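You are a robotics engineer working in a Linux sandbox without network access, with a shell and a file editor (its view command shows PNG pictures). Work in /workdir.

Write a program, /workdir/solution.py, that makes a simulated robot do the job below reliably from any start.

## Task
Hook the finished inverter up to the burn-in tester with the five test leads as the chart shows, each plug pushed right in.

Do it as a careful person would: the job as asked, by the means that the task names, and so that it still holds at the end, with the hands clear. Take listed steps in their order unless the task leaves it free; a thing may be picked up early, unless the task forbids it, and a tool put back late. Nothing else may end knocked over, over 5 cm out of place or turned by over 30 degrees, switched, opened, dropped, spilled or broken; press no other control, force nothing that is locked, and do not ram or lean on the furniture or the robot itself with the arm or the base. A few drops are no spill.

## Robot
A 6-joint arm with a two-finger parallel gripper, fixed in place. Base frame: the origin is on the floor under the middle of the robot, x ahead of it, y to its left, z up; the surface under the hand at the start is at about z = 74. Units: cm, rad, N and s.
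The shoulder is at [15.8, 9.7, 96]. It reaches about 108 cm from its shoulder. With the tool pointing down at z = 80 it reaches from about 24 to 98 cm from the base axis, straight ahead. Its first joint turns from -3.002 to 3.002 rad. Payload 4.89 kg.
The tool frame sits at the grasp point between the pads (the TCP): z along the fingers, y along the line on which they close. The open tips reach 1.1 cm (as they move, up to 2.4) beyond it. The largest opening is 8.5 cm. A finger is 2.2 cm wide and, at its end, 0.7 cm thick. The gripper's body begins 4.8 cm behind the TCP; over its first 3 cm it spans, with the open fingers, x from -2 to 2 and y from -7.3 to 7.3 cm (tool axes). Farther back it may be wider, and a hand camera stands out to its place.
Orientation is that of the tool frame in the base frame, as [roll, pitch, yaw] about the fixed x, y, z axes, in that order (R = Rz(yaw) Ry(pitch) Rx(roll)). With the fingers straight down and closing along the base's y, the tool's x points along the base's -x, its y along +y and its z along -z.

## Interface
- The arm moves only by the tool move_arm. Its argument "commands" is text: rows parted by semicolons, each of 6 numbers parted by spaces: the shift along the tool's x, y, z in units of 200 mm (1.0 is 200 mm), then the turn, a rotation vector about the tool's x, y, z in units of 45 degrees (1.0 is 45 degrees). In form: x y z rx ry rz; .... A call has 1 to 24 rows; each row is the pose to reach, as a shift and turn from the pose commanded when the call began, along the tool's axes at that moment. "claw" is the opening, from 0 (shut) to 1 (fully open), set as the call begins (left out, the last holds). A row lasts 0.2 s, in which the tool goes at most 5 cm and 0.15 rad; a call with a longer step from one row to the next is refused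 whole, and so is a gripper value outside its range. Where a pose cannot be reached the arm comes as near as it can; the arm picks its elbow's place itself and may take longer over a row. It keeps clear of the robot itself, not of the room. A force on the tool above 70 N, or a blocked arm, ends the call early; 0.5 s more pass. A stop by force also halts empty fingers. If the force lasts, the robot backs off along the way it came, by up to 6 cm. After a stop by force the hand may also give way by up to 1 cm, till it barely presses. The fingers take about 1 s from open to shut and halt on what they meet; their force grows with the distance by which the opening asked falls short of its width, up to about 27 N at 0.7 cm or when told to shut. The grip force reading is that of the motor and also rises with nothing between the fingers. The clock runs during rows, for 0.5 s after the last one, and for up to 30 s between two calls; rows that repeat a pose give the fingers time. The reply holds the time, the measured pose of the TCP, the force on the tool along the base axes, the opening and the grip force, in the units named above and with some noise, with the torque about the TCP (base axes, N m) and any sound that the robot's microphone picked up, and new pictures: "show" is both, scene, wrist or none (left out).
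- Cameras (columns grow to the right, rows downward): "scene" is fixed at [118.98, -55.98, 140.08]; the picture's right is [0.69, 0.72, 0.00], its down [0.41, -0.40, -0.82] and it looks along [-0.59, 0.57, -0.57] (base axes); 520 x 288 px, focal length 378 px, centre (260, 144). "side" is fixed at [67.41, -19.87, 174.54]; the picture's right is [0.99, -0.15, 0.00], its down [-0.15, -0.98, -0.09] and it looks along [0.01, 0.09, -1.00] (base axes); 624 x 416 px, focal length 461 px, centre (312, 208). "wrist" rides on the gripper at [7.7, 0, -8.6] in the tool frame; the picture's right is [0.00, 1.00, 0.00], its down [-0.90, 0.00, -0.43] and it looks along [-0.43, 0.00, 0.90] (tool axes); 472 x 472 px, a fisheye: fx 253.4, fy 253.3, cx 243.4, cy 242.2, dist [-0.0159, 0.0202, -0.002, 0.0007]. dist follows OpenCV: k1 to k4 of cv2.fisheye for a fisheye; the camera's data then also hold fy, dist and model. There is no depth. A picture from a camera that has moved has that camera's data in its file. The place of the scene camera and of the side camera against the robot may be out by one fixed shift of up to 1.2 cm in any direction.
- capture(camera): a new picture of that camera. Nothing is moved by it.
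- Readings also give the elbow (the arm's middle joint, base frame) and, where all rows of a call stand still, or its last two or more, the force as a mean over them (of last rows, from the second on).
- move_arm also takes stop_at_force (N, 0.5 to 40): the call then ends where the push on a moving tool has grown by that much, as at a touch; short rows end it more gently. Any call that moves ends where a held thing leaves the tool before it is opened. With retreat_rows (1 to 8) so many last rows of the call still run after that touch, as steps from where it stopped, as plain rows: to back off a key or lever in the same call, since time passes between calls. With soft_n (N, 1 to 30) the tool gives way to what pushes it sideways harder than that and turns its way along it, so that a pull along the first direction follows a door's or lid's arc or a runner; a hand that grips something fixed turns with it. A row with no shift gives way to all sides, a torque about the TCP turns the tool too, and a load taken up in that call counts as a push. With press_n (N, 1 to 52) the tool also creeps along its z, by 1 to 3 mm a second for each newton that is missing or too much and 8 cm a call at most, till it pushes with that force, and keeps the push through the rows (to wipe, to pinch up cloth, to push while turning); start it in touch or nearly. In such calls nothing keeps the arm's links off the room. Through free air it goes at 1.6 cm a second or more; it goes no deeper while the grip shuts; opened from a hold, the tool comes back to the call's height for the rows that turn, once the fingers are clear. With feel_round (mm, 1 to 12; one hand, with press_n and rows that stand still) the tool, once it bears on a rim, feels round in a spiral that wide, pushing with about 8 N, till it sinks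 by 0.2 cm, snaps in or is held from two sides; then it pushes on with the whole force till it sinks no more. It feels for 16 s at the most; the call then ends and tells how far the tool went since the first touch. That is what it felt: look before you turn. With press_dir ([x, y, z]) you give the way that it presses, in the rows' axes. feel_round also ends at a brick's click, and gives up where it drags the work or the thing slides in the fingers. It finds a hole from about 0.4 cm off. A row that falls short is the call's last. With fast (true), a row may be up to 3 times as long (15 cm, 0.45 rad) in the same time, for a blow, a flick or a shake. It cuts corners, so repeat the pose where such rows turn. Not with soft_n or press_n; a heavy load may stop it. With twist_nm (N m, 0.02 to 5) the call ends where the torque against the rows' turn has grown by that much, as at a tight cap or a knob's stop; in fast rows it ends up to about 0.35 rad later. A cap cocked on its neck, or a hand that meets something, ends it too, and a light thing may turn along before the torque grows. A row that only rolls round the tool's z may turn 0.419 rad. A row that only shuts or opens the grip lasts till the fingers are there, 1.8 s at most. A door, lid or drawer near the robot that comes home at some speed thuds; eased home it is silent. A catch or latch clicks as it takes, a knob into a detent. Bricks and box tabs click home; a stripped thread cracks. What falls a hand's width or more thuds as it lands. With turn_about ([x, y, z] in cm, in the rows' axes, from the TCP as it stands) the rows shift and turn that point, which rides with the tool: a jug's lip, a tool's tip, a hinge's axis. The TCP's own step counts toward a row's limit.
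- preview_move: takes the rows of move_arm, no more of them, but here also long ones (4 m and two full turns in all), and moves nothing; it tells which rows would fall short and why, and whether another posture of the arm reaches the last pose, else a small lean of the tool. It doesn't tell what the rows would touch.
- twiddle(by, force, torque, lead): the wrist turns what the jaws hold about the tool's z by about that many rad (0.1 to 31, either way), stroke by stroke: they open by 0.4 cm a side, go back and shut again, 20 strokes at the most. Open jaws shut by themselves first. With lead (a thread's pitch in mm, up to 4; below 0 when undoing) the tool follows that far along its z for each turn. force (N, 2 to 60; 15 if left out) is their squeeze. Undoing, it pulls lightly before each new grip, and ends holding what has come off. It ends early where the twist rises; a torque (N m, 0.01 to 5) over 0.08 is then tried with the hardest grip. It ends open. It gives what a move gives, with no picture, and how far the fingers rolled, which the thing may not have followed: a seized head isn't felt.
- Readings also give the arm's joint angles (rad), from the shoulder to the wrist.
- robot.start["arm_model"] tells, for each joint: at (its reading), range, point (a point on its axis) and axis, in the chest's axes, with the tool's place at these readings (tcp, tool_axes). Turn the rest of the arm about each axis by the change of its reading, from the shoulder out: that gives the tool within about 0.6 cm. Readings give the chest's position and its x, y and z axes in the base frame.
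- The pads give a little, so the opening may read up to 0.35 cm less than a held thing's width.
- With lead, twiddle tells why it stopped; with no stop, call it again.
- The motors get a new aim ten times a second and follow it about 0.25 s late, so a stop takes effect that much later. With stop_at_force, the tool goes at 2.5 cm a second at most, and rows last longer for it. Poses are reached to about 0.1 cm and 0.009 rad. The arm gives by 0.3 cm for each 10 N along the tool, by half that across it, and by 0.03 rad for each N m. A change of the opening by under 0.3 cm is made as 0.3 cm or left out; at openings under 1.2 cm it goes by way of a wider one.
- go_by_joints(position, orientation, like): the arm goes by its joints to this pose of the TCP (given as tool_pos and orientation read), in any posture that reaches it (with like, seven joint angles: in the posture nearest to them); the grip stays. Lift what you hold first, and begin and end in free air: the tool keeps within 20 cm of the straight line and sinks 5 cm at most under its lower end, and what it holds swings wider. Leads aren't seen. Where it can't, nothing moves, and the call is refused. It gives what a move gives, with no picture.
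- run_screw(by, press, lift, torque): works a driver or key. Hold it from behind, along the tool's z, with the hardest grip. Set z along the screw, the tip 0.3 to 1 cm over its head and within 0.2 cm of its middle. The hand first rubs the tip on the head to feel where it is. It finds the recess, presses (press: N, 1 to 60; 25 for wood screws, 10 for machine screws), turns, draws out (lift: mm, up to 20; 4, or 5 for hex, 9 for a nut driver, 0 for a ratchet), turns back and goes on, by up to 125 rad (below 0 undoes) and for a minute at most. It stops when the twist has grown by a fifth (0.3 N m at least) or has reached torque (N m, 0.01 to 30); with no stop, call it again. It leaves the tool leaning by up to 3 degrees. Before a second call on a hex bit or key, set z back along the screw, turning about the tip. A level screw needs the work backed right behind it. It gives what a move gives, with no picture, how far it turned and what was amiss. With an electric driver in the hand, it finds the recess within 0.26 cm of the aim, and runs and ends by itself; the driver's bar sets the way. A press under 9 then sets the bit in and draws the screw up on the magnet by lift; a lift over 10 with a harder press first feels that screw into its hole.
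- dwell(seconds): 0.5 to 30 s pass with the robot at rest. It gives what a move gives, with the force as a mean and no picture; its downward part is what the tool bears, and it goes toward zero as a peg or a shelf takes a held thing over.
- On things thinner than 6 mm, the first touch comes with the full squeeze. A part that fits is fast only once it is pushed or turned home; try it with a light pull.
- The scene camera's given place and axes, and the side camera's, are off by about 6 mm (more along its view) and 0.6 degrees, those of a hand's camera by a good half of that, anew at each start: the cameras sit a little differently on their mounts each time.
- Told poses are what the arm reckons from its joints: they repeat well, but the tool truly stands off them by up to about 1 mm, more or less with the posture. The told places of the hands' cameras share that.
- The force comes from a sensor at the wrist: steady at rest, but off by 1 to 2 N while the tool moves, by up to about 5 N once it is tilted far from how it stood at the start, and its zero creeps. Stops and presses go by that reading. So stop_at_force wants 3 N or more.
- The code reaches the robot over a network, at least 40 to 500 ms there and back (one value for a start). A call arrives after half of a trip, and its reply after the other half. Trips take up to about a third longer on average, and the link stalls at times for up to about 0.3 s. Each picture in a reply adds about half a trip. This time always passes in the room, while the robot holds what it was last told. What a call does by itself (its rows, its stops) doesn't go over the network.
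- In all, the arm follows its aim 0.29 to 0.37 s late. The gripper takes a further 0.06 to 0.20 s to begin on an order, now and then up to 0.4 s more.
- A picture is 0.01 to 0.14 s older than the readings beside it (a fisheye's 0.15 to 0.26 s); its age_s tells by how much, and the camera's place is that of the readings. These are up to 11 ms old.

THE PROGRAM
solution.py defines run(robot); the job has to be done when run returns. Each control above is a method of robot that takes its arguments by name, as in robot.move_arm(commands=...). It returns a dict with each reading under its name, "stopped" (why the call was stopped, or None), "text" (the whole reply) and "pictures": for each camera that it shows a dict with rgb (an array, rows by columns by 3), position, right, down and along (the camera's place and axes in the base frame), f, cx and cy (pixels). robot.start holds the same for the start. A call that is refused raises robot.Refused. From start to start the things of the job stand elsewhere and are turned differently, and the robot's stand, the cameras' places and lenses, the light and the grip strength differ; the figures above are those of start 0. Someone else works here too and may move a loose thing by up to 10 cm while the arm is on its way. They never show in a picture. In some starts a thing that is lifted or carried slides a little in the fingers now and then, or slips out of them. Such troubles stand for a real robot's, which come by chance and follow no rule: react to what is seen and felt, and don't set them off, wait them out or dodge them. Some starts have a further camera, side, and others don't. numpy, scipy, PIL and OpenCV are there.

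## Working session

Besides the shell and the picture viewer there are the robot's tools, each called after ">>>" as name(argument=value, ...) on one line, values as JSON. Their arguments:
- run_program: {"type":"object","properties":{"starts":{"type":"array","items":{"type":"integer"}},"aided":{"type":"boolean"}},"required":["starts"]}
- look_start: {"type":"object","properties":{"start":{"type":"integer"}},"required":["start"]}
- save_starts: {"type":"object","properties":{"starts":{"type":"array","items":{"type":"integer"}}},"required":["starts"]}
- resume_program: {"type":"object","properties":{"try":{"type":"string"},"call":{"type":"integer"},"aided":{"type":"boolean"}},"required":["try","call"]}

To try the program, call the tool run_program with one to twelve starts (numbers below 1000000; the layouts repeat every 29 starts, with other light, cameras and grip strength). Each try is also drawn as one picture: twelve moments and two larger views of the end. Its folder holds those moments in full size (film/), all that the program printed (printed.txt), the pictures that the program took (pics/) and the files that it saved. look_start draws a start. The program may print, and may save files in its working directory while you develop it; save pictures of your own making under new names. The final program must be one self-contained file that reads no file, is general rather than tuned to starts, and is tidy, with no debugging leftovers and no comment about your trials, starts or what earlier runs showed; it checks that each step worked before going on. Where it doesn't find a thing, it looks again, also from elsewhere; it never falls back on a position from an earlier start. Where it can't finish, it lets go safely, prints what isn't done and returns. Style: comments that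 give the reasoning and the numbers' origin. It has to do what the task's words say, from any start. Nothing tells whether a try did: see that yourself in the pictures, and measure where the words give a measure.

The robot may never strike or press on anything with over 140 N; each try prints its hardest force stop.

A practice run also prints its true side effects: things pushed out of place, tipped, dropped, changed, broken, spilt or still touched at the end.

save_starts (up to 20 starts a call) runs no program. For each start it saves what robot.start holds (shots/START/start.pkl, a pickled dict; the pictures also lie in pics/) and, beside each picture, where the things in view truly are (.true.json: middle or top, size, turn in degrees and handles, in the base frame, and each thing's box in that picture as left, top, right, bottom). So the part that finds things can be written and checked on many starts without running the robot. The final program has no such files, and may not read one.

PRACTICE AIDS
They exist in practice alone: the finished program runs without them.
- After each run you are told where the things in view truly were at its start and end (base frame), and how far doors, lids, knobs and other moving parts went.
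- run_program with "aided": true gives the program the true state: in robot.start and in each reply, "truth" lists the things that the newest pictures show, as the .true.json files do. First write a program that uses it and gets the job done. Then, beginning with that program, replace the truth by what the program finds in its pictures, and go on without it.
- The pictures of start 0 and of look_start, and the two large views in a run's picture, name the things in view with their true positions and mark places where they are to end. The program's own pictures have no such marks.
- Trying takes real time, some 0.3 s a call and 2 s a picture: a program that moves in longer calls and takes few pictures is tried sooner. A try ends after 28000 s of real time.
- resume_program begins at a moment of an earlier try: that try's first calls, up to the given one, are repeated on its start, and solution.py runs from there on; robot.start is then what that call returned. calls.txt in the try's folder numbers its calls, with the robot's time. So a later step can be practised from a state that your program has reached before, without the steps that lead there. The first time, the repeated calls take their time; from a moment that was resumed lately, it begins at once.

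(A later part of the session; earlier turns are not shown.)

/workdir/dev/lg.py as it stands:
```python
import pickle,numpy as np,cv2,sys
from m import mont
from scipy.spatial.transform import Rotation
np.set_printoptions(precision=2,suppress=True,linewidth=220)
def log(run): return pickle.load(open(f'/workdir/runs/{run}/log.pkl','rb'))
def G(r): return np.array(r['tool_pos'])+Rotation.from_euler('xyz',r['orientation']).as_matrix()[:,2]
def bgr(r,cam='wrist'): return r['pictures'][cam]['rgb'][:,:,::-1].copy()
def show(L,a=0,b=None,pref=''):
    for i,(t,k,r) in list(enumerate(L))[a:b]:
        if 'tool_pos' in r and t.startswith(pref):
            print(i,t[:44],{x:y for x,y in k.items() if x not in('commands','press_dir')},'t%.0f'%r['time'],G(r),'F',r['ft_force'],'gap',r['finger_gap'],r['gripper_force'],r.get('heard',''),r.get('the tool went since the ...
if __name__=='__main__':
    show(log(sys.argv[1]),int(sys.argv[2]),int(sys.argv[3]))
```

```bash
cd /workdir/dev; sed -n 420,850p main.py
```

```text
    return max(scores, key=scores.get) if best > max(0.86 if len(labels) > 2 else 0.6, second + 0.08) else None


# ---------------------------------------------------------------- plugs

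def likeness(rgb, colour, hues):
    """A measure that is about 1 higher on a lead of that colour than beside it; NaN out of sight.

    Shade and gloss leave the hue alone, so it is compared with `hues`, taken from the socket rings
    in the same light. Black has no hue; it is just darker than all that is round it.
    """
    hue, saturation, value = hsv(rgb)
    if colour == "black":
        like = -2.0 * np.log(value + 8)
    else:
        like = np.exp(-0.5 * (wrap(hue - hues[colour]) / HUE_WINDOWS[colour]) ** 2) * ramp(saturation, 0.2, 0.4)
    return np.where(np.isfinite(rgb[..., 0]), like, np.nan).astype(np.float32)


def agreed(scores):
    """The mean over the views that show a place; if just one of several does, it counts half."""
    return np.nansum(scores, 0) / np.maximum(np.isfinite(scores).sum(0), min(len(scores), 2))


def upright_score(view, tops, like, strict):
    """How clearly a plug stands under each of a grid of tops, up to 1, by a picture of its likeness.

    It has to stand out on both flanks and beyond its top; if `strict`, all round the far side
    of the top, which no strip of shadow does but its own cable may spoil in a single view.
    """
    side = unit(np.cross(tops - view.pose()[0], UP))
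    beyond = np.cross(UP, side)

    def contrast(depth, way):
        inside, outside = (view.sample(tops - depth * UP + reach * way, like) for reach in (0.3, 1.0))
        return np.tanh(1.5 * (inside - outside))

    flanks = [np.mean([contrast(depth, way) for depth in (0.2, 1.0, 1.8)], 0) for way in (side, -side)]
    rim = [contrast(0.0, way) for way in (beyond, 0.71 * (beyond + side), 0.71 * (beyond - side))]
    return np.min(flanks + (rim if strict else [np.max(rim, 0)]), 0)


def spot_plugs(views, tops, colour, hues, least):
    """Those of a grid of tops under which the views agree on an upright plug, the clearest first."""
    scores = [upright_score(view, tops, likeness(view.rgb, colour, hues), len(views) > 1) for view in views]
    return [tops[at] for at in peaks(ndimage.gaussian_filter(agreed(scores), 0.7), least, 9)]


def outline_strength(view, tops):
    """How well an upright plug's outline lies on the picture's edges, for each of a list of tops."""
    side = unit(np.cross(tops.mean(0) - view.pose()[0], UP))
    outline = [(0.0, way) for way in spokes(20)] + list(itertools.product(np.arange(0.3, 2.5, 0.3), (side, -side)))
    inside, outside = (view.sample(tops[:, None] + [way * (PLUG_R + gap) - depth * UP for depth, way in outline])
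                       for gap in (-0.09, 0.09))
    # The root keeps a few strong edges from outweighing many faint ones.
    return np.sqrt(np.linalg.norm(inside - outside, axis=-1)).mean(1)


def fit_plug(views, top):
    """Refines the top of an upright plug to about 0.2 cm, coarse to fine."""
    views = [view for view in views if view.shows(top, 1.6)]
    for reach in (0.9, 0.15) if views else ():
        tops = grid(top, reach, reach, reach / 9).reshape(-1, 3)
        top = tops[np.nansum([outline_strength(view, tops) for view in views], 0).argmax()]
    return top


class Sighting:
    """Several views of one lead, for finding a plug that may lie anyhow."""

    def __init__(self, views, colour, hues):
        self.pictures = [(view, likeness(view.rgb, colour, hues)) for view in views]

    def stands_in(self, socket):
        """Whether all views show the lead's colour where a plug's top would be; a bare ring fools only one."""
        top, panel = socket + (PLUG_BODY - 0.2) * UP + 0.3 * spokes(8), socket + 2.2 * spokes(16)
        contrasts = [np.median(view.sample(top[None], like)) - np.median(view.sample(panel[None], like))
                     for view, like in self.pictures if view.shows(top[0], 0.7) and view.shows(socket, 2.3)]
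        return min(contrasts, default=0) > 0.4

    def thick_spots(self, points):
        """Those of a block of points where the lead is thicker than its cable but not as wide as a ring."""
        patches = []
        for view, like in self.pictures:
            scale = view.focal[0] / (view.pose()[0][2] - points[..., 2].mean())     # pixels a cm
            discs = [cv2.getStructuringElement(cv2.MORPH_ELLIPSE, (2 * round(r * scale) + 1,) * 2) for r in (0.35, 1.0)]
            narrow, wide = (cv2.morphologyEx(np.nan_to_num(like, nan=np.nanmin(like)), cv2.MORPH_OPEN, disc)
                            for disc in discs)
            patch = np.where(np.isfinite(like), np.tanh(1.5 * (narrow - wide)), np.nan)
            patches.append([view.sample(layer, patch) for layer in points])
        return [points[at] for at in peaks(ndimage.gaussian_filter(agreed(patches), 1.0), 0.2, 7)]

    def body_score(self, middles, axes, blur):
        """How well each body's outline parts the lead's colour from the rest and lies on an edge."""
        scores = []
        for view, like in self.pictures:
            sight = unit(middles - view.pose()[0])
            side = unit(np.cross(sight, axes))
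            ahead, bulge = np.cross(side, sight), np.cross(side, axes)
            bulge *= np.sign(np.sum(bulge * ahead, -1, keepdims=True))      # where an end's rim sticks out
            outline = [(at * axes + way * PLUG_R * side, way * side)
                       for way in (1, -1) for at in (-1.3, -0.45, 0.45, 1.3)]
            outline += [(way * (PLUG_BODY / 2 * axes + PLUG_R * (u * bulge + v * side)), way * (u * ahead + v * side))
                        for way in (1, -1) for u, v, _ in map(compass, (-60, -20, 20, 60))]
            offsets, outward = np.moveaxis(np.array(outline), 1, 0)
            # The hue bleeds over an outline, so it is compared farther out than the plain colours.
            inner, outer = (view.sample(middles + offsets + gap * outward, like) for gap in (-blur - 0.1, blur + 0.2))
            near, far = (view.sample(middles + offsets + gap * outward) for gap in (-blur, blur))
            contrast = np.tanh(1.5 * (inner - outer))
            edge = np.sqrt(np.linalg.norm(near - far, axis=-1) / 100).clip(0, 1) * (contrast > -0.1)
            parts = ((contrast + edge) / 2).reshape(4, 4, -1).mean(1)       # two flanks, two ends
            scores.append(0.7 * parts.mean(0) + 0.3 * parts[:2].min(0))     # any edge makes one flank
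        return agreed(scores)

    def with_cable(self, top, axis, body_score):
        """The pose of the plug with that top and axis, turned so that its sleeve shows best."""
        across = unit(np.cross(axis, [0.1, 0.2, 1.0]))      # with any vector that the axis is unlikely to be
        ways = spokes(48)[:, :2] @ [across, np.cross(axis, across)]
        sleeves = top + SLEEVE_AT * axis + np.linspace(0.95, 2.0, 4)[:, None, None] * ways
        scores = []
        for view, like in self.pictures:
            beside = 0.55 * unit(np.cross(top - view.pose()[0], ways))
            on, left, right = (view.sample(sleeves + way * beside, like) for way in (0, 1, -1))
            scores.append(np.tanh(1.5 * (on - np.maximum(left, right))).mean(0))
        score = ndimage.gaussian_filter1d(agreed(scores), 1.0, mode="wrap")
        # A crossing of cables has no body and a shadow no sleeve, but a sleeve may lie on a ring.
        return Pose(top, axis, ways[score.argmax()], body_score ** 2 * (0.2 + 0.8 * score.max()))

    def fit(self, near):
        """The best pose near a place, by trying ever smaller changes of the dozen best so far."""
        random = np.random.default_rng(0)
        middles, axes = near[None], UP[None]
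        for spread, swing, blur in ((0.7, 9.0, 0.25), (0.4, 0.4, 0.2), (0.3, 0.25, 0.15),
                                    (0.2, 0.15, 0.12), (0.1, 0.1, 0.08), (0.05, 0.05, 0.08)):
            parents = random.integers(len(middles), size=1500)
            middles = np.r_[middles, middles[parents] + random.normal(0, spread, (len(parents), 3))]
            axes = np.r_[axes, unit(axes[parents] + random.normal(0, swing, (len(parents), 3)))]
            scores = self.body_score(middles, axes, blur)
            best = np.argsort(-scores)[:12]
            middles, axes = middles[best], axes[best]
        # The sleeve is near the pin, which tells the two ends apart.
        return max((self.with_cable(middles[0] - PLUG_BODY / 2 * axis, axis, max(scores.max(), 0))
                    for axis in (axes[0], -axes[0])), key=lambda pose: pose.score)


class Plug:
    """One end of a lead: where it stands in its rack and which socket the chart gives it."""

    def __init__(self, colour, rack, other_rack, box, index):
        self.colour, self.box, self.index = colour, box, index
        self.name = f"{colour} lead's plug for the {box.name}"
        self.rack = Pose(rack, -UP, unit(other_rack - rack), 1.0)       # the lead runs straight from rack to rack
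        self.tries = 0
        self.misses = 0     # grips and presses in a row that came to nothing
        self.home = False

    @property
    def socket(self):
        return self.box.places[self.index]


# ---------------------------------------------------------------- arm

class Arm:
    """Moves the grip point to poses in the base frame and keeps the latest readings."""

    def __init__(self, robot):
        self.robot = robot
        self.aim = None
        self.held = None        # the pose of the plug that was last gripped, in the tool's axes
        self.snapped = False    # whether a plug was heard to snap home since this was last cleared
        self.note(robot.start)
        self.camera = self.axes.T @ (np.array(robot.start["pictures"]["wrist"]["position"]) - self.place)

    def note(self, reply):
        self.reply = reply
        self.axes = Rotation.from_euler("xyz", reply["orientation"]).as_matrix()
        self.place = np.array(reply["tool_pos"]) + GRIP_AHEAD * self.axes[:, 2]
        self.gap = reply["finger_gap"]
        self.stopped = reply["stopped"]
        self.snapped |= "snap" in str(reply.get("heard"))
        # Rows count from the commanded pose. It is tracked here, but after a stop, a press or a
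        # pose out of reach the robot goes on from where it stands.
        if (self.aim is None or self.stopped or distance(self.aim[0], self.place) > 0.2
                or Rotation.from_matrix(self.aim[1].T @ self.axes).magnitude() > 0.015):
            self.aim = self.place, self.axes

    def move(self, place=None, axes=None, rest=0, **options):
        """Goes in a straight line, then stands for `rest` rows; the options are those of move_arm."""
        start, frame = self.aim
        place = start if place is None else np.asarray(place, float)
        axes = frame if axes is None else axes
        shift = frame.T @ (place - start - GRIP_AHEAD * (axes[:, 2] - frame[:, 2]))
        twist = Rotation.from_matrix(frame.T @ axes).as_rotvec()
        count = max(1, math.ceil(max(np.linalg.norm(shift) / ROW_SHIFT, np.linalg.norm(twist) / ROW_TURN)))
        if count + rest > 24:
            self.move((start + place) / 2, frame @ Rotation.from_rotvec(twist / 2).as_matrix())
            if not self.stopped:
                self.move(place, axes, rest, **options)
            return
        last = np.r_[shift / 20, twist / (np.pi / 4)]
        rows = [last * min(row / count, 1) for row in range(1, count + rest + 1)]
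        self.aim = place, axes
        self.note(self.robot.move_arm(commands=";".join(" ".join(f"{value:.5f}" for value in row) for row in rows),
                                      **options))

    def travel(self, place=None, axes=None, **options):
        """A move through free air, which nothing should stop."""
        if axes is not None:
            middle = (self.aim[0] + place) / 2
            now, then = (wrist_roll(middle, heading(-frame[:, 0])) for frame in (self.aim[1], axes))
            if abs(then - now) > 150:       # the short way round might lead past the last joint's stop
                self.travel(middle, within_reach(middle, hand_axes(heading(-axes[:, 0]) - (then - now) / 2)))
        self.move(place, axes, **options)
        if axes is not None and "out of reach" in self.reply["text"]:       # nearer the base there is room to turn
            inward = -8 * compass(heading(place))
            self.move(self.place + inward)
            self.move(place + inward, axes)
            self.move(place, axes, **options)
        if self.stopped:
            raise Setback(f"the arm was stopped on its way: {self.stopped}")

    def rise_to(self, z, **options):
        self.travel([*self.aim[0][:2], max(z, self.aim[0][2])], **options)

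    def press_down(self, newtons, rows, shift=0.0, **options):
        down = [float(part) for part in self.aim[1].T @ -UP]
        self.move(self.aim[0] + shift, rest=rows, press_n=newtons, press_dir=down, **options)

    def press_home(self, forces):
        """Presses with rising forces until a snap is heard; one big step would end in a blow as the plug gives.

        The arm bends under load and would shove the plug sideways, which jams the pin, so the hand yields.
        """
        for newtons in forces:
            if not self.snapped:
                self.press_down(newtons, 9, soft_n=1)

    def touch(self, place):
        """Goes toward a place until something is felt over the sensor's 2 N of error; gives the height reached."""
        self.move(place, stop_at_force=4)
        return self.place[2]

    def lower_to(self, place):
        """Lowers the open hand; it ends 0.1 cm short of any touch, as shutting moves the tips on."""
        self.touch(place - 0.1 * UP)
        self.travel(self.place + 0.1 * UP)

    def shut_on(self, pose):
        self.move(claw=0)
        self.held = pose.seen_from(self.place, self.axes)

    def holds_something(self):
        return 0.15 < self.gap < 2.5 and self.reply["gripper_force"] > 5

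    def holds_plug(self):
        return abs(self.gap - 2 * PLUG_R) < 0.35    # the give of the pads


# ---------------------------------------------------------------- the job

class HookUp:
    def __init__(self, robot):
        self.robot = robot
        self.arm = Arm(robot)
        self.mount = np.zeros(6)
        self.centre = np.array([65.0, 0.0, BENCH_Z + BOX_HEIGHT])   # middle of the arm's reach, till sockets are seen
        self.along = self.back = None       # along the row of sockets, away from the robot; toward the chart
        self.hues = {}
        self.boxes = []
        self.leads = {}                     # colour: (plug for the inverter, plug for the tester)

    @property
    def panel_z(self):
        return self.centre[2]

    @property
    def frame(self):
        return np.array([self.along, self.back, UP])

    @property
    def chart_axes(self):
        """Right, up and outward on the chart, which leans back by some 30 degrees behind the boxes."""
        right = np.cross(self.back, UP)
        return np.array([right, self.back, UP]) @ turn(right, 60).T

    @property
    def over_chart(self):
        return self.panel_z - BOX_HEIGHT + CHART_HEIGHT + 5

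    def look(self, place=None, axes=None, **options):
        """A wrist view from that pose; the extra row lets the arm settle, as the picture lags."""
        self.arm.travel(place, axes, rest=1, show="wrist", **options)
        return View(self.arm.reply["pictures"]["wrist"], self.mount).without_gripper()

    def look_at(self, target, yaw, span, lean=None, toward=None):
        """A view from `span` away with the target well clear of the fingers.

        Unless told otherwise the hand leans away from the robot for far targets and toward it
        for near ones, which keeps all of them in reach.
        """
        if lean is None:
            lean, toward = np.clip(np.hypot(*target[:2]) - 65, -15, 25), heading(target)
        axes = hand_axes(yaw, lean, toward)
        return self.look(target - span * axes[:, 2] - axes @ self.arm.camera, axes)

    def bench_heading(self, degrees):
        """A heading counted from the row of sockets: 90 is toward the chart."""
        return heading(compass(degrees)[:2] @ [self.along, self.back])

    # ------------------------------------------------------------ survey

    def find_sockets(self):
        """Finds the middle of the sockets, the way their row runs and which side is the front."""
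        aims = []
        for camera in ("scene", "side"):
            if camera in self.robot.start["pictures"]:
                picture = self.robot.capture(camera=camera)["pictures"][camera]
                rings = find_rings(View(picture, np.zeros(6)), self.centre, 50, 0.7)
                if len(rings) >= 5:
                    aims.append(np.mean([ring.place for ring in rings], 0))
                    break
        aims += [np.r_[65 * compass(way)[:2], self.panel_z] for way in (0, 30, -30)]
        self.arm.rise_to(self.over_chart, claw=CLAW)
        for aim in aims:
            for _ in range(2):      # a glimpse of some sockets tells where to look next
                view = self.look_at(aim, -90, 38, lean=0)
                places = np.array([ring.place for ring in find_rings(view, aim, 45, 0.85)])
                if len(places) >= 2 * len(COLOURS):
                    return self.take_bearings(view, places)
                if len(places) < 3:
                    break
                aim = places.mean(0)
        raise Setback("the sockets were not found")

    def take_bearings(self, view, places):
        def in_line(pair):
            return np.sum(np.abs(np.cross(places - pair[0], unit(pair[1] - pair[0]))[:, 2]) < 0.6), distance(*pair)

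        def print_on(side):
            return np.nanmedian([view.sample(grid(place + LABEL_OFFSET * side, 0.6, 0.6, 0.1)).mean(-1).std()
                                 for place in places])

        a, b = max(itertools.combinations(places, 2), key=in_line)
        self.centre = places.mean(0)
        self.along = unit(b - a) * math.copysign(1, (b - a) @ self.centre)
        self.back = min((way * np.cross(UP, self.along) for way in (1, -1)), key=print_on)

    def survey(self, shift):
        """Looks the bench over and works out which plug goes where; `shift` varies the viewpoints."""
        self.find_sockets()
        origin = self.centre + shift @ self.frame

        def view_of(u, v, yaw, span):
            return self.look_at(origin + [u, v, 0] @ self.frame, self.bench_heading(yaw), span)

        chart = origin + CHART_AT @ self.frame      # reading it forgives 7 cm of error
        text_axes = np.array([np.cross(self.back, UP), self.back, UP])
        views = [self.look_at(origin, self.bench_heading(-90), 38, lean=0)]
        chart_view = self.look_at(chart, self.bench_heading(-90), 28, lean=35, toward=heading(self.back))
        # Each box's print and each rack from close by and from two sides, then all from behind.
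        views += [view_of(11, -3, -90, 22), view_of(-16, -6, -75, 23), view_of(-17, -9, 0, 24),
                  view_of(14, -10, 0, 25), view_of(16, -9, 60, 26)]
        self.arm.rise_to(self.over_chart)
        views.append(self.look_at(origin - 4 * self.back, self.bench_heading(90), 38, lean=0))

        rings = calibrate(views, self.centre)
        self.mount = chart_view.mount = views[0].mount
        self.centre = np.mean([ring.place for ring in rings], 0)
        self.hues = {colour: hsv(np.median([ring.rgb for ring in rings if ring.colour == colour] or [UP], 0))[0]
                     for colour in HUES}
        entries = read_chart(chart_view, chart, self.chart_axes)
        wiring = {}
        for colour, names in entries.items():
            labels = {k: [line for view in views
                          for line in lettering(view, ring.place - LABEL_OFFSET * self.back, 2.1, 0.85, text_axes)]
                      for k, ring in enumerate(rings) if ring.colour == colour}
            ends = [named_socket(name, labels) for name in names]
            if None not in ends and ends[0] != ends[1]:
                wiring[colour] = ends
        if not wiring:
            raise Setback("the chart could not be read")
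        self.pair_up(rings, wiring, self.find_racked_plugs(views))

    def find_racked_plugs(self, views):
        """For each colour the tops of its two plugs, one on either side in front of the boxes."""
        racked, taken = {}, []
        for colour in COLOURS:      # black comes last, as the shaded side of any plug is dark too
            ends = []
            for side in (-1, 1):
                middle = self.centre + [18 * side, -17, RACKED_TOP - BOX_HEIGHT] @ self.frame
                tops = grid(middle, 16, 12, 0.25, self.frame)
                spots = spot_plugs(views, tops, colour, self.hues, 0.5 if colour == "black" else 0.2)
                free = [top for top in spots if all(distance(top, other) > 1.5 for other in taken)]
                ends += [fit_plug(views, top) for top in free[:1]]
            taken += ends
            if len(ends) == 2:
                racked[colour] = ends
        return racked

    def pair_up(self, rings, wiring, racked):
        """Sorts the sockets into the two boxes and gives each plug the socket on its own side."""
        def box_of(ring):
            return min((distance(ring.place, rings[ends[side]].place), side)
                       for ends in wiring.values() for side in (0, 1))[1]

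        members = [[k for k, ring in enumerate(rings) if box_of(ring) == side] for side in (0, 1)]
        colours = wiring.keys() & racked.keys()
        if len(colours) < len(self.leads):
            raise Setback("it showed less than the one before")
        self.boxes = [Box(name, [rings[k] for k in ks]) for name, ks in zip(("inverter", "tester"), members)]
        self.leads = {}
        for colour in colours:
            tops = sorted(racked[colour], key=lambda top: distance(top, self.boxes[0].places.mean(0)))
            self.leads[colour] = [Plug(colour, tops[side], tops[1 - side], self.boxes[side],
                                       members[side].index(wiring[colour][side])) for side in (0, 1)]

    # ------------------------------------------------------------ an upright plug

    @property
    def clear_z(self):
        """Height at which a pin passes over the plugs that are in."""
        return self.panel_z + PLUG_BODY + 1.3

    @property
    def carry_z(self):
        return self.clear_z + PLUG_PIN + PLUG_BODY - GRIP_DEPTH

    def partner(self, plug):
        return next(end for end in self.leads[plug.colour] if end is not plug)
```

```bash
cd /workdir/dev; sed -n 850,1281p main.py
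```

```text
    def front_row(self, box):
        row = box.places[box.places @ self.back < np.min(box.places @ self.back) + 2]
        return row[np.argsort(row @ self.along)]

    def cable_heading(self, plug):
        """The way the cable should leave the socket: to the front, where it covers no other socket.

        It slants toward the lead's other end, and by more where it must pass a socket in front.
        """
        slant = 55 if (plug.socket - self.front_row(plug.box)[0]) @ self.back > 4 else 22
        return self.bench_heading(-90 + math.copysign(slant, (self.partner(plug).socket - plug.socket) @ self.along))

    def grip_axes(self, pose):
        """Tool axes with a finger on either side of an upright plug's cable."""
        yaw = heading(pose.cable * math.copysign(1, pose.cable @ self.along))
        # Pointing straight down the arm reaches 98 cm at most, so farther out the hand leans outward.
        return hand_axes(np.clip(yaw, *heading(self.along) + np.array([-45, 45])),
                         20 if np.hypot(*pose.top[:2]) > 80 else 0)

    def sight_in_rack(self, plug):
        """The plug's pose after a last look from close by."""
        axes, top = self.grip_axes(plug.rack), plug.rack.top
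        self.arm.rise_to(self.carry_z)
        view = self.look([*(top - 2 * axes[:, 0])[:2], self.carry_z], axes, claw=CLAW)
        if not spot_plugs([view], grid(top, 1.5, 1.5, 0.25), plug.colour, self.hues, 0.25):
            raise Setback("it is not in its rack")
        seen = fit_plug([view], top)
        # If it has not moved, two sightings are better than one.
        return plug.rack._replace(top=(seen + top) / 2 if distance(seen, top) < 0.5 else seen)

    def draw_out(self, plug, pose):
        """Grips an upright plug and lifts it out of its hole."""
        axes, top = self.grip_axes(pose), pose.top
        self.arm.travel([*top[:2], max(top[2] + 3, self.panel_z + 3)], axes, claw=CLAW)
        self.arm.lower_to(top - GRIP_DEPTH * UP)
        if self.arm.place[2] > top[2] + 0.2:    # a finger on the cable's sleeve still leaves enough to grip
            raise Setback("the fingers met something on their way down to it")
        self.arm.shut_on(pose._replace(axis=-UP, score=1.0))     # its hole holds it upright
        if not self.arm.holds_plug():
            raise Setback(f"the fingers shut to {self.arm.gap} cm, not on the plug")
        # Once the pin is out it rises toward the other end, which keeps the lead slack, and away
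        # from the bench's edge, as far as 9 cm short of the sockets.
        self.arm.travel(self.arm.aim[0] + (PLUG_PIN + 0.6) * UP)
        ahead = top + 5 * plug.rack.cable + max((self.centre - top) @ self.back - 9, 0) * self.back
        self.arm.travel([*ahead[:2], self.carry_z])

    def upright_grip(self, plug):
        """How to hold the gripped plug upright, with its cable as near to its heading as the arm allows.

        The hand faces away from the robot. If it has to lean back, it comes from the front or from
        the far side, since any other way would bring the arm's wrist down onto the boxes.
        """
        held, obstacles = self.arm.held, self.obstacles()
        tip = held.tip * [1, 0, 1]      # the pads centre the plug

        def cost(axes):     # in degrees that the cable is off
            place = plug.socket - 1.4 * UP - axes @ tip
            return (abs(wrap(heading(axes @ held.cable) - self.cable_heading(plug)))
                    + 50 * overreach(place, axes) + 10 * crowding(obstacles, place, axes))

        yaws = range(-70, 71, 5) if held.lean > -10 else range(-115, 1, 5)
        axes = min((hand_axes(self.bench_heading(yaw), held.lean) for yaw in yaws), key=cost)
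        return Grip(axes, axes @ tip)

    def hover(self, plug, grip):
        """Brings the pin over its socket, wherever the box stands by now."""
        for _ in range(4):
            expected = plug.socket
            view = self.look(np.r_[expected[:2], self.clear_z] - grip.tip, grip.axes)
            if not self.arm.holds_plug():
                raise Setback("it slipped out of the fingers")
            if self.arm.held.lean <= -10:       # the fingers hide the rings; the search has just seen them
                return
            seen = plug.box.follow(view)
            if (plug.index in seen or len(seen) >= 3) and distance(plug.socket, expected) < 1.0:
                return
            if len(seen) < 3:       # from higher up the whole box shows
                plug.box.follow(self.look(self.arm.aim[0] + 6 * UP))
        raise Setback("its socket was not found")

    def push_in(self, plug, forces):
        """Feels the pin into the socket, presses with rising forces until it snaps home, and lets go."""
        if not (self.arm.holds_plug() and self.can_go_in(self.arm.held)):
            raise Setback("it is held awkwardly and is first laid on its box")
        grip = self.upright_grip(plug)
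        self.hover(plug, grip)
        self.arm.snapped = False
        depth = self.find_hole(plug.socket - grip.tip)
        if depth > PLUG_PIN + 0.6 or not self.arm.holds_plug():
            raise Setback("it gave way in the fingers")
        if depth < 1.0 and not self.rock_in(plug, grip):
            raise Setback("the pin jams in the hole")
        self.arm.press_home(forces)
        plug.home = self.arm.snapped
        self.arm.move(claw=CLAW)
        self.arm.rise_to(self.carry_z)

    def find_hole(self, mouth):
        """How deep the pin gets under a light push; with the grip point at `mouth` it should be level with the panel.

        A spiral would drag a plug that has slid in the fingers further askew, so for such a one taps come first.
        """
        proud = max(self.arm.touch(mouth - 0.8 * UP) - mouth[2], 0)
        if proud > 1.8:
            raise Setback("it has slid too far in the fingers")
        for feel in (self.tap_along, self.feel_round)[::1 if proud > 0.15 else -1]:
            depth = feel(mouth + proud * UP)
            if depth > 0.25:
                return depth
        raise Setback("the pin did not find the hole")

    def feel_round(self, mouth):
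        """Searches 0.4 cm round `mouth`; gives the pin's depth."""
        if distance(self.arm.place[:2], mouth[:2]) > 0.5:
            self.arm.travel(mouth + 0.8 * UP)
            self.arm.touch(mouth - 0.8 * UP)
        self.arm.press_down(LIGHT_PUSH, 9, feel_round=4)
        return mouth[2] - self.arm.place[2] if self.arm.stopped else 0

    def tap_along(self, mouth):
        """Searches along the line on which a pin swings between the pads; gives the pin's depth.

        The hole takes a pin from 0.15 cm off, so taps 0.2 cm apart do not skip it.
        """
        line = unit(np.cross(self.arm.axes[:, 1], UP))
        taps = []
        for offset in sorted(np.arange(-7, 8) * 0.2, key=abs):
            self.arm.travel(mouth + offset * line + 0.9 * UP)
            self.arm.touch(mouth + offset * line - 0.9 * UP)
            taps.append(self.arm.place)
            lowest, highest = min(taps, key=itemgetter(2)), max(taps, key=itemgetter(2))
            if highest[2] - lowest[2] > 0.3:
                if lowest is not taps[-1]:
                    self.arm.travel(lowest + 1.2 * UP)
                    self.arm.touch(lowest - 0.5 * UP)
                self.arm.press_down(LIGHT_PUSH, 7)
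                return highest[2] - self.arm.place[2]
        return 0

    def rock_in(self, plug, grip):
        """Tilts the hand about the pin until a plug that has turned between the pads sinks on; true if it did.

        A pin enters 0.5 cm at any slant, but under a light push it sinks to 1.3 cm only within 4 degrees.
        """
        pin = plug.socket - 0.5 * UP
        lever = self.arm.axes.T @ (pin - self.arm.place)
        # The likeliest tilt is the one it has if it turned about the grip point; [::-2] is the tool's z and x.
        likely = heading((grip.axes.T @ grip.tip)[::-2]) - heading(lever[::-2])
        for tilt in likely + np.array([0, -7, 7, -14, 14]):
            axes = grip.axes @ turn([0, 1, 0], tilt)
            caught = pin - axes @ lever
            if self.arm.snapped or self.arm.held.lean - tilt < -MOST_LEAN - 7 or overreach(caught, axes) > 1:
                continue
            self.arm.travel(self.arm.place + 2.5 * UP, rest=2)
            self.arm.travel(caught + 2.0 * UP, axes, rest=1)
            touch = self.arm.touch(caught - 1.0 * UP)
            self.arm.press_down(LIGHT_PUSH, 7)
            if self.arm.place[2] < max(touch, caught[2]) - 0.45:
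                return True
        return self.arm.snapped

    def press_on_top(self, plug, aside=np.zeros(3)):
        """Pushes a plug that stands proud right in with the shut fingertips, where it cannot slide.

        A slanting one would jam, so its top, `aside` of the socket, is first drawn upright.
        """
        axes = within_reach(plug.socket, hand_axes(self.bench_heading(0)))
        seated = plug.socket + PLUG_BODY * UP - FINGERTIP * axes[:, 2]
        self.arm.snapped = False
        self.arm.travel([*(seated + aside)[:2], self.carry_z], axes, claw=0, rest=4)
        self.arm.touch(seated + aside - 0.6 * UP)
        if self.arm.stopped and distance(self.arm.place[:2], (seated + aside)[:2]) < 1.0:     # and not thrown aside
            if aside.any():
                self.arm.press_down(8, 3)
                self.arm.press_down(8, 3, shift=-aside)
            self.arm.press_home([20, 30, 40, 48])       # the firmest push fit takes 45 N
            # One that was home already makes no sound; one that has yet to snap stands 0.5 cm proud.
            plug.home = self.arm.snapped or -0.4 < self.arm.place[2] - seated[2] < 0.2
        self.arm.rise_to(self.carry_z)
        if not plug.home:
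            plug.misses += 1
            raise Setback("it does not sit in its socket")

    # ------------------------------------------------------------ a stray plug

    def views_round(self, place, offsets, span):
        """Views of places on the panels' level, at offsets from `place` along the row and toward the chart."""
        self.arm.rise_to(self.carry_z, claw=CLAW)
        return [self.look_at(np.r_[place[:2], self.panel_z] + u * self.along + v * self.back,
                             self.bench_heading(-75), span) for u, v in offsets]

    def scan(self, shift=0):
        """Six views that show each part of the bench at least twice."""
        offsets = np.array([(-17, -13), (-17, 0), (0, 0), (0, -13), (18, -13), (18, 0)])
        views = self.views_round(self.centre, offsets + shift, 26)
        for box in self.boxes:
            box.follow(min(views, key=lambda view: distance(view.pose()[0], box.places.mean(0))))
        return views

    def close_up(self, plug, place):
        """Views from four sides, slanting enough to show how the plug tilts."""
        return Sighting(self.views_round(place, [(-10, -2), (0, -7), (9, -2), (0, 6)], 18), plug.colour, self.hues)

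    def standing_tops(self, colours=COLOURS):
        """The tops of the plugs that are in, and of those that still wait in their racks."""
        return [plug.socket + PLUG_BODY * UP if plug.home else plug.rack.top
                for colour in colours for plug in self.leads.get(colour, ()) if plug.home or not plug.tries]

    def search(self, plug):
        """The pose of a plug that is not where it should be."""
        def possible(pose):     # not another plug, not a dot on the chart, not sunk in a box as a ring seems to be
            on_ring = any(distance(pose.middle[:2], place[:2]) < 2.2 for box in self.boxes for place in box.places)
            body = np.linspace(pose.top, pose.top + PLUG_BODY * pose.axis, 5)
            return (all(distance(point[:2], top[:2]) > 1.05 for point in body for top in lookalikes)
                    and (pose.middle - self.centre) @ self.back < 9.5
                    and not (on_ring and pose.middle[2] < self.panel_z + 0.3))

        lookalikes = self.standing_tops(COLOURS if plug.colour == "black" else [plug.colour])
        sighting = Sighting(self.scan(plug.tries % 3 - 1), plug.colour, self.hues)
        block = np.array([grid(self.centre - 11 * self.back + z * UP, 38, 21, 0.4, self.frame)
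                          for z in np.arange(-BOX_HEIGHT - 0.8, PLUG_BODY, 0.4)])
        guesses = [guess for guess in map(sighting.fit, sighting.thick_spots(block)[:30]) if possible(guess)]
        best = None
        for _ in range(4):      # from close by a guess looks up to twice as clear as from afar
            guess = max(guesses, key=lambda pose: pose.score, default=None)
            if guess is None or 2 * guess.score < (best.score if best else SURE / 4):
                break
            guesses = [other_guess for other_guess in guesses if distance(other_guess.middle, guess.middle) > 2.5]
            pose = self.close_up(plug, guess.middle).fit(guess.middle)
            if possible(pose) and pose.score > (best.score if best else SURE / 2):
                best = pose
        if best is None:
            raise Setback("it was not found")
        # The dip is seen to some 8 degrees. A plug comes to rest flat, or at 15 on its rim and the tip of its pin.
        dip = -math.degrees(math.asin(best.axis[2]))
        if -13 < dip < 24:
            axis = unit(compass(heading(best.axis)) - (dip > 8) * math.tan(math.radians(15)) * UP)
            return best._replace(top=best.middle - PLUG_BODY / 2 * axis, axis=axis)
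        return best

    def obstacles(self):
        """Points on the chart and on the tops of the boxes, of the racks and of the plugs that stand in them."""
        def slab(places, *margins):
            local = np.array(places) @ self.frame.T
            low, high = local.min(0), local.max(0)
            return grid((low + high) / 2 @ self.frame, *(high - low)[:2] / 2 + margins, 0.3, self.frame)

        parts = [grid(self.centre + CHART_AT @ self.frame, 25, 20, 1.0, self.chart_axes)]
        # Both boxes are 14 cm deep, with their front rows 4 cm from the edge.
        parts += [slab(self.front_row(box) + 3 * self.back, 3.2, 7.0) for box in self.boxes]
        parts += [slab([plug.rack.top - PLUG_BODY * UP for plug in side], 1.75) for side in zip(*self.leads.values())]
        parts += [slab([top], PLUG_R) for top in self.standing_tops()]
        return np.concatenate([part.reshape(-1, 3) for part in parts])

    def ways_to_grip(self, pose):
        """The ways to take a stray plug: by its body, its pin and its cable, the best first.

        Best is one with room for the hand, then one where both fingers reach equally far down,
        then one from which the plug can be held upright.
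        """
        sleeve = pose.top + SLEEVE_AT * pose.axis
        # A finger that so much as grazes the sleeve skews the plug or hooks it, so the sleeve gets a margin.
        points = np.r_[self.obstacles(), np.linspace(pose.top, pose.tip, 12),
                       sleeve + np.linspace(1.0, 2.4, 6)[:, None] * pose.cable + 0.8 * UP - 0.3 * pose.axis]
        # An upright plug may be leaning on the front of a box, so for it the fingers close along the row.
        toward_pin = heading(pose.axis + 0.25 * pose.axis[2] * self.back)

        def way(spot, yaw, lean, on_body):
            axes = within_reach(spot, hand_axes(allowed_yaw(spot, yaw), lean))
            # The fingertips' lowest corner goes down to the plug's bed, or the pads would barely reach its axis.
            place = spot - FINGERTIP * axes[:, 2] + (FINGER_HALF * abs(axes[2, 0]) - PLUG_R) * UP
            fit = on_body and self.can_go_in(pose.seen_from(place, axes))
            return Way((crowding(points, place, axes), abs(axes[2, 1]) > 0.2, not fit,
                        abs(wrist_roll(spot, yaw)) > 100), place, axes)

        spots = [(pose.top + depth * pose.axis, toward_pin, depth < SLEEVE_AT) for depth in (1.3, 0.9, 4.4)]
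        spots += [(sleeve + out * pose.cable, heading(pose.cable), False) for out in (2.1, 3.2)]
        spots += [(pose.middle, self.bench_heading(yaw), False) for yaw in (0, 90)]     # square to the boxes
        return sorted((min((way(spot, yaw + about, lean, on_body) for lean in (0, 13, 26, -20) for about in (0, 180)),
                           key=itemgetter(0)) for spot, yaw, on_body in spots), key=itemgetter(0))

    @staticmethod
    def can_go_in(held):
        """Whether the plug's pose in the hand is known and lets the hand, camera and all, clear the panel."""
        return held.score >= SURE and -MOST_LEAN <= held.lean <= 25

    def pick_up(self, plug, pose):
        """Lifts a stray plug; each way that fails is followed by the next best."""
        ways = self.ways_to_grip(pose)
        for _ in ways:
            _, place, axes = ways[plug.misses % len(ways)]
            above = [*place[:2], self.carry_z]
            plug.misses += 1
            self.arm.travel(above, axes, claw=CLAW)
            self.arm.lower_to(place - 0.3 * UP)
            got_down = self.arm.place[2] < place[2] + 0.7
            if got_down:
                self.arm.shut_on(pose)
            self.arm.travel(above)
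            if self.arm.holds_something():
                plug.misses = 0
                return
            if got_down:        # the fingers may have moved it, so it takes a new look
                break
        raise Setback("the fingers could not get hold of it")

    def free_spot(self, plug):
        """A place on the bare strip behind the front rows: between two sockets, near the plug's own."""
        spots = [(a + b) / 2 + 4.7 * self.back for row in map(self.front_row, self.boxes) for a, b in zip(row, row[1:])
                 if min(distance((a + b) / 2, end) for end in row[[0, -1]]) > 2.4]      # else it may roll off
        partner = self.partner(plug)
        anchor = partner.socket if partner.home else partner.rack.top
        # It takes 4.5 cm for a plug and a finger, or to tell the plug from a ring of its colour.
        shunned = self.standing_tops() + [place for box in self.boxes for place, colour in zip(box.places, box.colours)
                                          if colour == plug.colour]
        return min(spots, key=lambda spot: (distance(spot, anchor) > distance(plug.rack.top, partner.rack.top),
                                            any(distance(spot[:2], place[:2]) < 4.5 for place in shunned),
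                                            3 * distance(spot, plug.socket) + distance(spot, partner.socket)))

    def lay_aside(self, plug):
        """Carries the plug over a free spot and turns it so that it will lie well for the next grip.

        It may turn by 30 degrees as it settles. One that is held upright is tilted to the side where it is to fall.
        """
        held, spot = self.arm.held, self.free_spot(plug)
        wanted = self.cable_heading(plug) + 20 * (plug.tries % 3 - 1)       # a little different each time

        def lying(toward, side):
            axis = compass(toward)
            return Pose(spot + PLUG_R * UP - PLUG_BODY / 2 * axis, axis, side * np.cross(UP, axis), 1.0)

        def landing(axes):      # the pin's heading, to 10 degrees, and the side that the cable is on
            return round(heading(axes @ held.axis), -1), np.sign(np.cross(axes @ held.axis, axes @ held.cable)[2])

        @functools.lru_cache(maxsize=None)
        def awkward(toward, side):
            return any(self.ways_to_grip(lying(toward, side))[0].drawbacks[:3])

        def cost(axes):     # in degrees that the cable is off; with each try a good grip counts for more
            toward, side = landing(axes)
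            risks = sum(awkward(wrap(toward + turned), side) for turned in range(-30, 31, 10))
            return abs(wrap(heading(lying(toward, side).cable) - wanted)) + 15 * (plug.tries + 1) * risks

        yaws = [yaw for yaw in range(-180, 180, 20) if abs(wrist_roll(spot, yaw)) < 150]
        axes = min((within_reach(spot, hand_axes(yaw, tilt, yaw + 90))
                    for yaw in yaws for tilt in ((-25, 25) if abs(held.lean) < 35 else (0,))), key=cost)
        self.arm.rise_to(self.carry_z)
        self.arm.travel([*(lying(*landing(axes)).tip - axes @ held.tip)[:2], self.carry_z], axes)

    def let_go(self):
        """Opens the hand safely: what it holds is first set down."""
        if self.arm.holds_something():
            self.arm.touch([*self.arm.place[:2], self.panel_z - BOX_HEIGHT])
        self.arm.move(claw=CLAW)
        self.arm.move([*self.arm.place[:2], max(self.arm.place[2], self.carry_z)])

    # ------------------------------------------------------------ all of it

    def connect(self, plug):
        """One try at getting a plug home, from wherever it is."""
        pose = self.sight_in_rack(plug) if plug.tries == 1 else self.search(plug)
        upright = pose.axis[2] < -0.92
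        aside = (pose.middle - plug.socket) * [1, 1, 0]
        if upright and np.linalg.norm(aside) < 1.0 and plug.misses < 3:
            self.press_on_top(plug, 1.6 * aside)        # the top is 1.6 times as high over the panel as the middle
        elif upright and distance(pose.top, plug.rack.top) < 1.5 and plug.tries % 3:
            self.draw_out(plug, pose)
            self.push_in(plug, [22, 30, 40])
        else:
            self.pick_up(plug, pose)
            self.push_in(plug, [])      # held from the side, it would turn under a firm push
        if not plug.home:
            self.press_on_top(plug)

    def connect_lead(self, ends):
        """While one end goes in the other is still racked, so the order with more slack is taken.

        The ends take turns after three tries: putting one in also draws a stray one to a new place.
        """
        order = min(ends, ends[::-1], key=lambda pair: distance(pair[0].socket, pair[1].rack.top))
        for plug in order * 3:
            for _ in range(3):
                if plug.home or plug.tries >= MOST_TRIES:
                    break
                plug.tries += 1
                try:
                    self.connect(plug)
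                except (Setback, self.robot.Refused) as setback:
                    print(f"The {plug.name}: {setback}.")
                    if self.arm.holds_something():
                        with contextlib.suppress(Setback):      # else it is set down where the hand is
                            self.lay_aside(plug)
                    self.let_go()

    def check(self):
        """Looks whether the plugs that went in still stand in their sockets; true if all ten do."""
        views = self.scan()
        for colour, ends in self.leads.items():
            for plug in ends:
                plug.home = plug.home and Sighting(views, colour, self.hues).stands_in(plug.socket)
        return all(plug.home for ends in self.leads.values() for plug in ends)

    def work(self):
        for shift in ([0, 0, 0], [2, -2, 2], [-2, 1, -2], [0, -3, 0]):
            try:
                self.survey(np.array(shift))
            except Setback as setback:
                print(f"Survey: {setback}.")
            if len(self.leads) == len(COLOURS):
                break
        for _ in range(3 if self.leads else 0):
            # The lead nearest the boxes goes first, so that none is drawn across a racked one.
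            for ends in sorted(self.leads.values(), key=lambda pair: -pair[0].rack.top @ self.back):
                self.connect_lead(ends)
            if self.check():
                break

    def report(self):
        undone = [f"{colour} lead" for colour in COLOURS if colour not in self.leads]
        undone += [plug.name for ends in self.leads.values() for plug in ends if not plug.home]
        print("Not done: " + ", ".join(undone) + "." if undone else "All five leads are plugged in.")


def run(robot):
    job = HookUp(robot)
    try:
        job.work()
    except (Setback, robot.Refused) as setback:
        print(f"Stopped: {setback}.")
        job.let_go()
    job.report()
```

```bash
cd /workdir/dev; cat force.py; echo ------; cat spy.py; echo -----; cat lean.py; echo -----; cat t23.py; echo ----; cat sh.py; ls ../runs | tail -20
```

```text
_plain = run
class _Done(BaseException): pass
def run(robot):
    seed = int(abs(robot.start['pictures']['scene']['position'][0]) * 1000)
    rng = np.random.default_rng(seed)
    saved = draw, travel, search, connect = HookUp.draw_out, Arm.travel, HookUp.search, HookUp.connect
    plan = {(c, ['inverter', 'tester'][rng.integers(2)]): rng.uniform(0, 1) ** 1.5 * 2 for c in rng.choice(COLOURS, NDROPS, replace=False)}
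    state = dict(phase=None, extra=0)
    dropped = []; seen = []; note = Arm.note
    def noting(self, reply):
        T = reply.get('truth') or []
        seen.extend(T['things'] if isinstance(T, dict) else T); note(self, reply)
    Arm.note = noting
    slides = set(list(plan)[:NSLIDES]); shut = Arm.shut_on
    def shutting(self, pose):
        if not state.pop('slide', False): return shut(self, pose)
        p0, R0 = self.place, self.axes
        a, d = rng.uniform(3, 15) * rng.choice([-1, 1]), rng.uniform(0.1, 1.2)
        if np.hypot(*p0[:2]) > 90: a = -abs(a) * np.sign((R0 @ turn([0, 1, 0], 1))[2, 2] - R0[2, 2]) * -1
        travel(self, p0 + d * UP, R0 @ turn([0, 1, 0], a)); self.move(claw=0)
        self.held = pose.seen_from(p0, R0); print('FORCED SLIDE %.1f cm %d deg' % (d, a))
    Arm.shut_on = shutting
    def draw_out(self, plug, pose):
        state.update(phase=plan.pop((plug.colour, plug.box.name), None), count=0)
        if state['phase'] is not None:
            dropped.append(plug)
            if (plug.colour, plug.box.name) in slides: state.update(phase=None, slide=True)
        return draw(self, plug, pose)
    def dropping(self, place=None, axes=None, **kw):
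        if state['phase'] is not None and self.holds_plug():
            state['count'] += 1
            f = state['phase'] - (state['count'] - 2)
            if f < 1:
                state['phase'] = None; p0, R0 = self.aim
                R = R0 if axes is None else R0 @ Rotation.from_rotvec(f * Rotation.from_matrix(R0.T @ axes).as_rotvec()).as_matrix()
                travel(self, p0 + f * (np.array(place) - p0), R)
                self.move(claw=0.22, rest=2); self.move(claw=0)
                raise Setback('FORCED DROP')
        travel(self, place, axes, **kw)
    def searching(self, plug):
        seen.clear(); p = search(self, plug)
        print(' found', (p.middle - self.centre + [71, 5.2, 79.2]).round(1), 'tilt %d pin %d sc %.2f' % (np.degrees(np.arccos(-p.axis[2])), heading(p.axis), p.score), end=' ')
        c = p.top + 2.5 * p.axis
        t = min((t for t in seen if t['name'] == plug.colour + ' plug'), key=lambda t: distance(t['centre'], c), default=None)
        print('err %s z %.1f tilt %s' % ((c - t['centre']).round(2), t['centre'][2], t.get('tilt')) if t else '')
        return p
    def connecting(self, plug):
        state['extra'] += plug.tries > 1
        if state['extra'] > EXTRA: print('GAVE UP'); raise _Done
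        connect(self, plug)
        if plug.tries > 1: print(' HOME', plug.tries)
        if not plan and all(p.home for p in dropped): print('ALL RECOVERED'); raise _Done
    HookUp.draw_out, Arm.travel, HookUp.search, HookUp.connect = draw_out, dropping, searching, connecting
    try: _plain(robot)
    except _Done: pass
    finally: HookUp.draw_out, Arm.travel, HookUp.search, HookUp.connect = saved; Arm.shut_on = shut; Arm.note = note
NDROPS, NSLIDES, EXTRA = 5, 5, 4
------

_run = run
def run(robot):
    import pickle, inspect
    log = [('start', {}, robot.start)]
    class Spy:
        start = robot.start
        Refused = robot.Refused
        def __getattr__(self, name):
            def call(**kw):
                reply = getattr(robot, name)(**kw)
                fr = inspect.stack()[1:8]
                plug = next((f.frame.f_locals['plug'] for f in fr if 'plug' in f.frame.f_locals), None)
                tag = '<'.join(f.function for f in fr if f.function not in ('move', 'travel', 'run', 'work', '_run', '<module>'))
                log.append(((plug.colour + ' ' + plug.box.name[0].upper() + ' ' if plug else '') + tag, kw, reply))
                return reply
            return call
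    try:
        _run(Spy())
    finally:
        pickle.dump(log, open('log.pkl', 'wb'))
-----

_run2 = run
def run(robot):
    import pickle
    dump = pickle.dump
    pickle.dump = lambda log, f: dump([(t, k, {x: y for x, y in r.items() if x != 'pictures'}) for t, k, r in log], f)
    try: _run2(robot)
    finally: pickle.dump = dump
-----
from sh import *
import glob,os,sys
for p in sorted(glob.glob('/workdir/runs/%s*/log.pkl'%sys.argv[1])):
    run=os.path.basename(os.path.dirname(p)); L=log(run); cur=None; outs=[]
    for i,(t,k,r) in enumerate(L):
        if 'look<hover' in t:
            R=Rotation.from_euler('xyz',r['orientation']).as_matrix(); h=np.cross(R[:,1],[0,0,1]); g0=G(r)
            T=r.get('truth') or []; T=T['things'] if isinstance(T,dict) else T
            c=[x for x in T if x['name']==t.split()[0]+' plug' and np.linalg.norm(np.array(x['centre'])-G(r))<5]
            cur=['%s %d %s l%d t%s:'%(run[-3:],i,t[:3]+t.split()[1],np.degrees(np.arccos(min(1,-R[2,2]))),c[0].get('tilt') if c else '?')]; outs.append(cur)
        elif cur is not None and ('push_in' in t or 'press_on_top' in t or 'find_hole' in t):
            g=G(r); w='R' if 'rock_in' in t else 'T' if 'press_on_top' in t else ''
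            if k.get('stop_at_force'): cur.append('%s%.1f/%.2f'%(w,(g-g0)@h,g[2]-83))
            elif k.get('press_n'): cur.append('%s%d>%.1f%s'%('F' if k.get('feel_round') else 'P',k['press_n'],g[2]-83,'*' if 'snap' in str(r.get('heard')) else ''))
    for c in outs:
        if not(len(c)<=5 and c[2:] and c[2][0]=='F' and c[-1][-1]=='*'): print(' '.join(c).replace('0.','.'))
----
from lg import *
def rows(L,a,b):
    for i in range(a,b):
        t,k,r=L[i]
        if 'tool_pos' not in r: continue
        R=Rotation.from_euler('xyz',r['orientation']).as_matrix()
        print(i,t.replace('dropping<','')[:26],' '.join(f'{x[:4]}={y}' for x,y in k.items() if x not in('commands','press_dir','show')),G(r).round(1),'l%d'%np.degrees(np.arccos(min(1,-R[2,2]))),'F',r['ft_force'],'g',r['finger_gap'],r['gripper_force'],r.get('heard',''),(r['stopped'] or '')[15:40])
037_start402
037_start403
037_start404
037_start405
037_start406
037_start407
037_start408
037_start409
037_start410
037_start411
038_start319
038_start321
038_start400
038_start411
039_start411
040_start411
041_start411
042_start402
042_start405
042_start406
```

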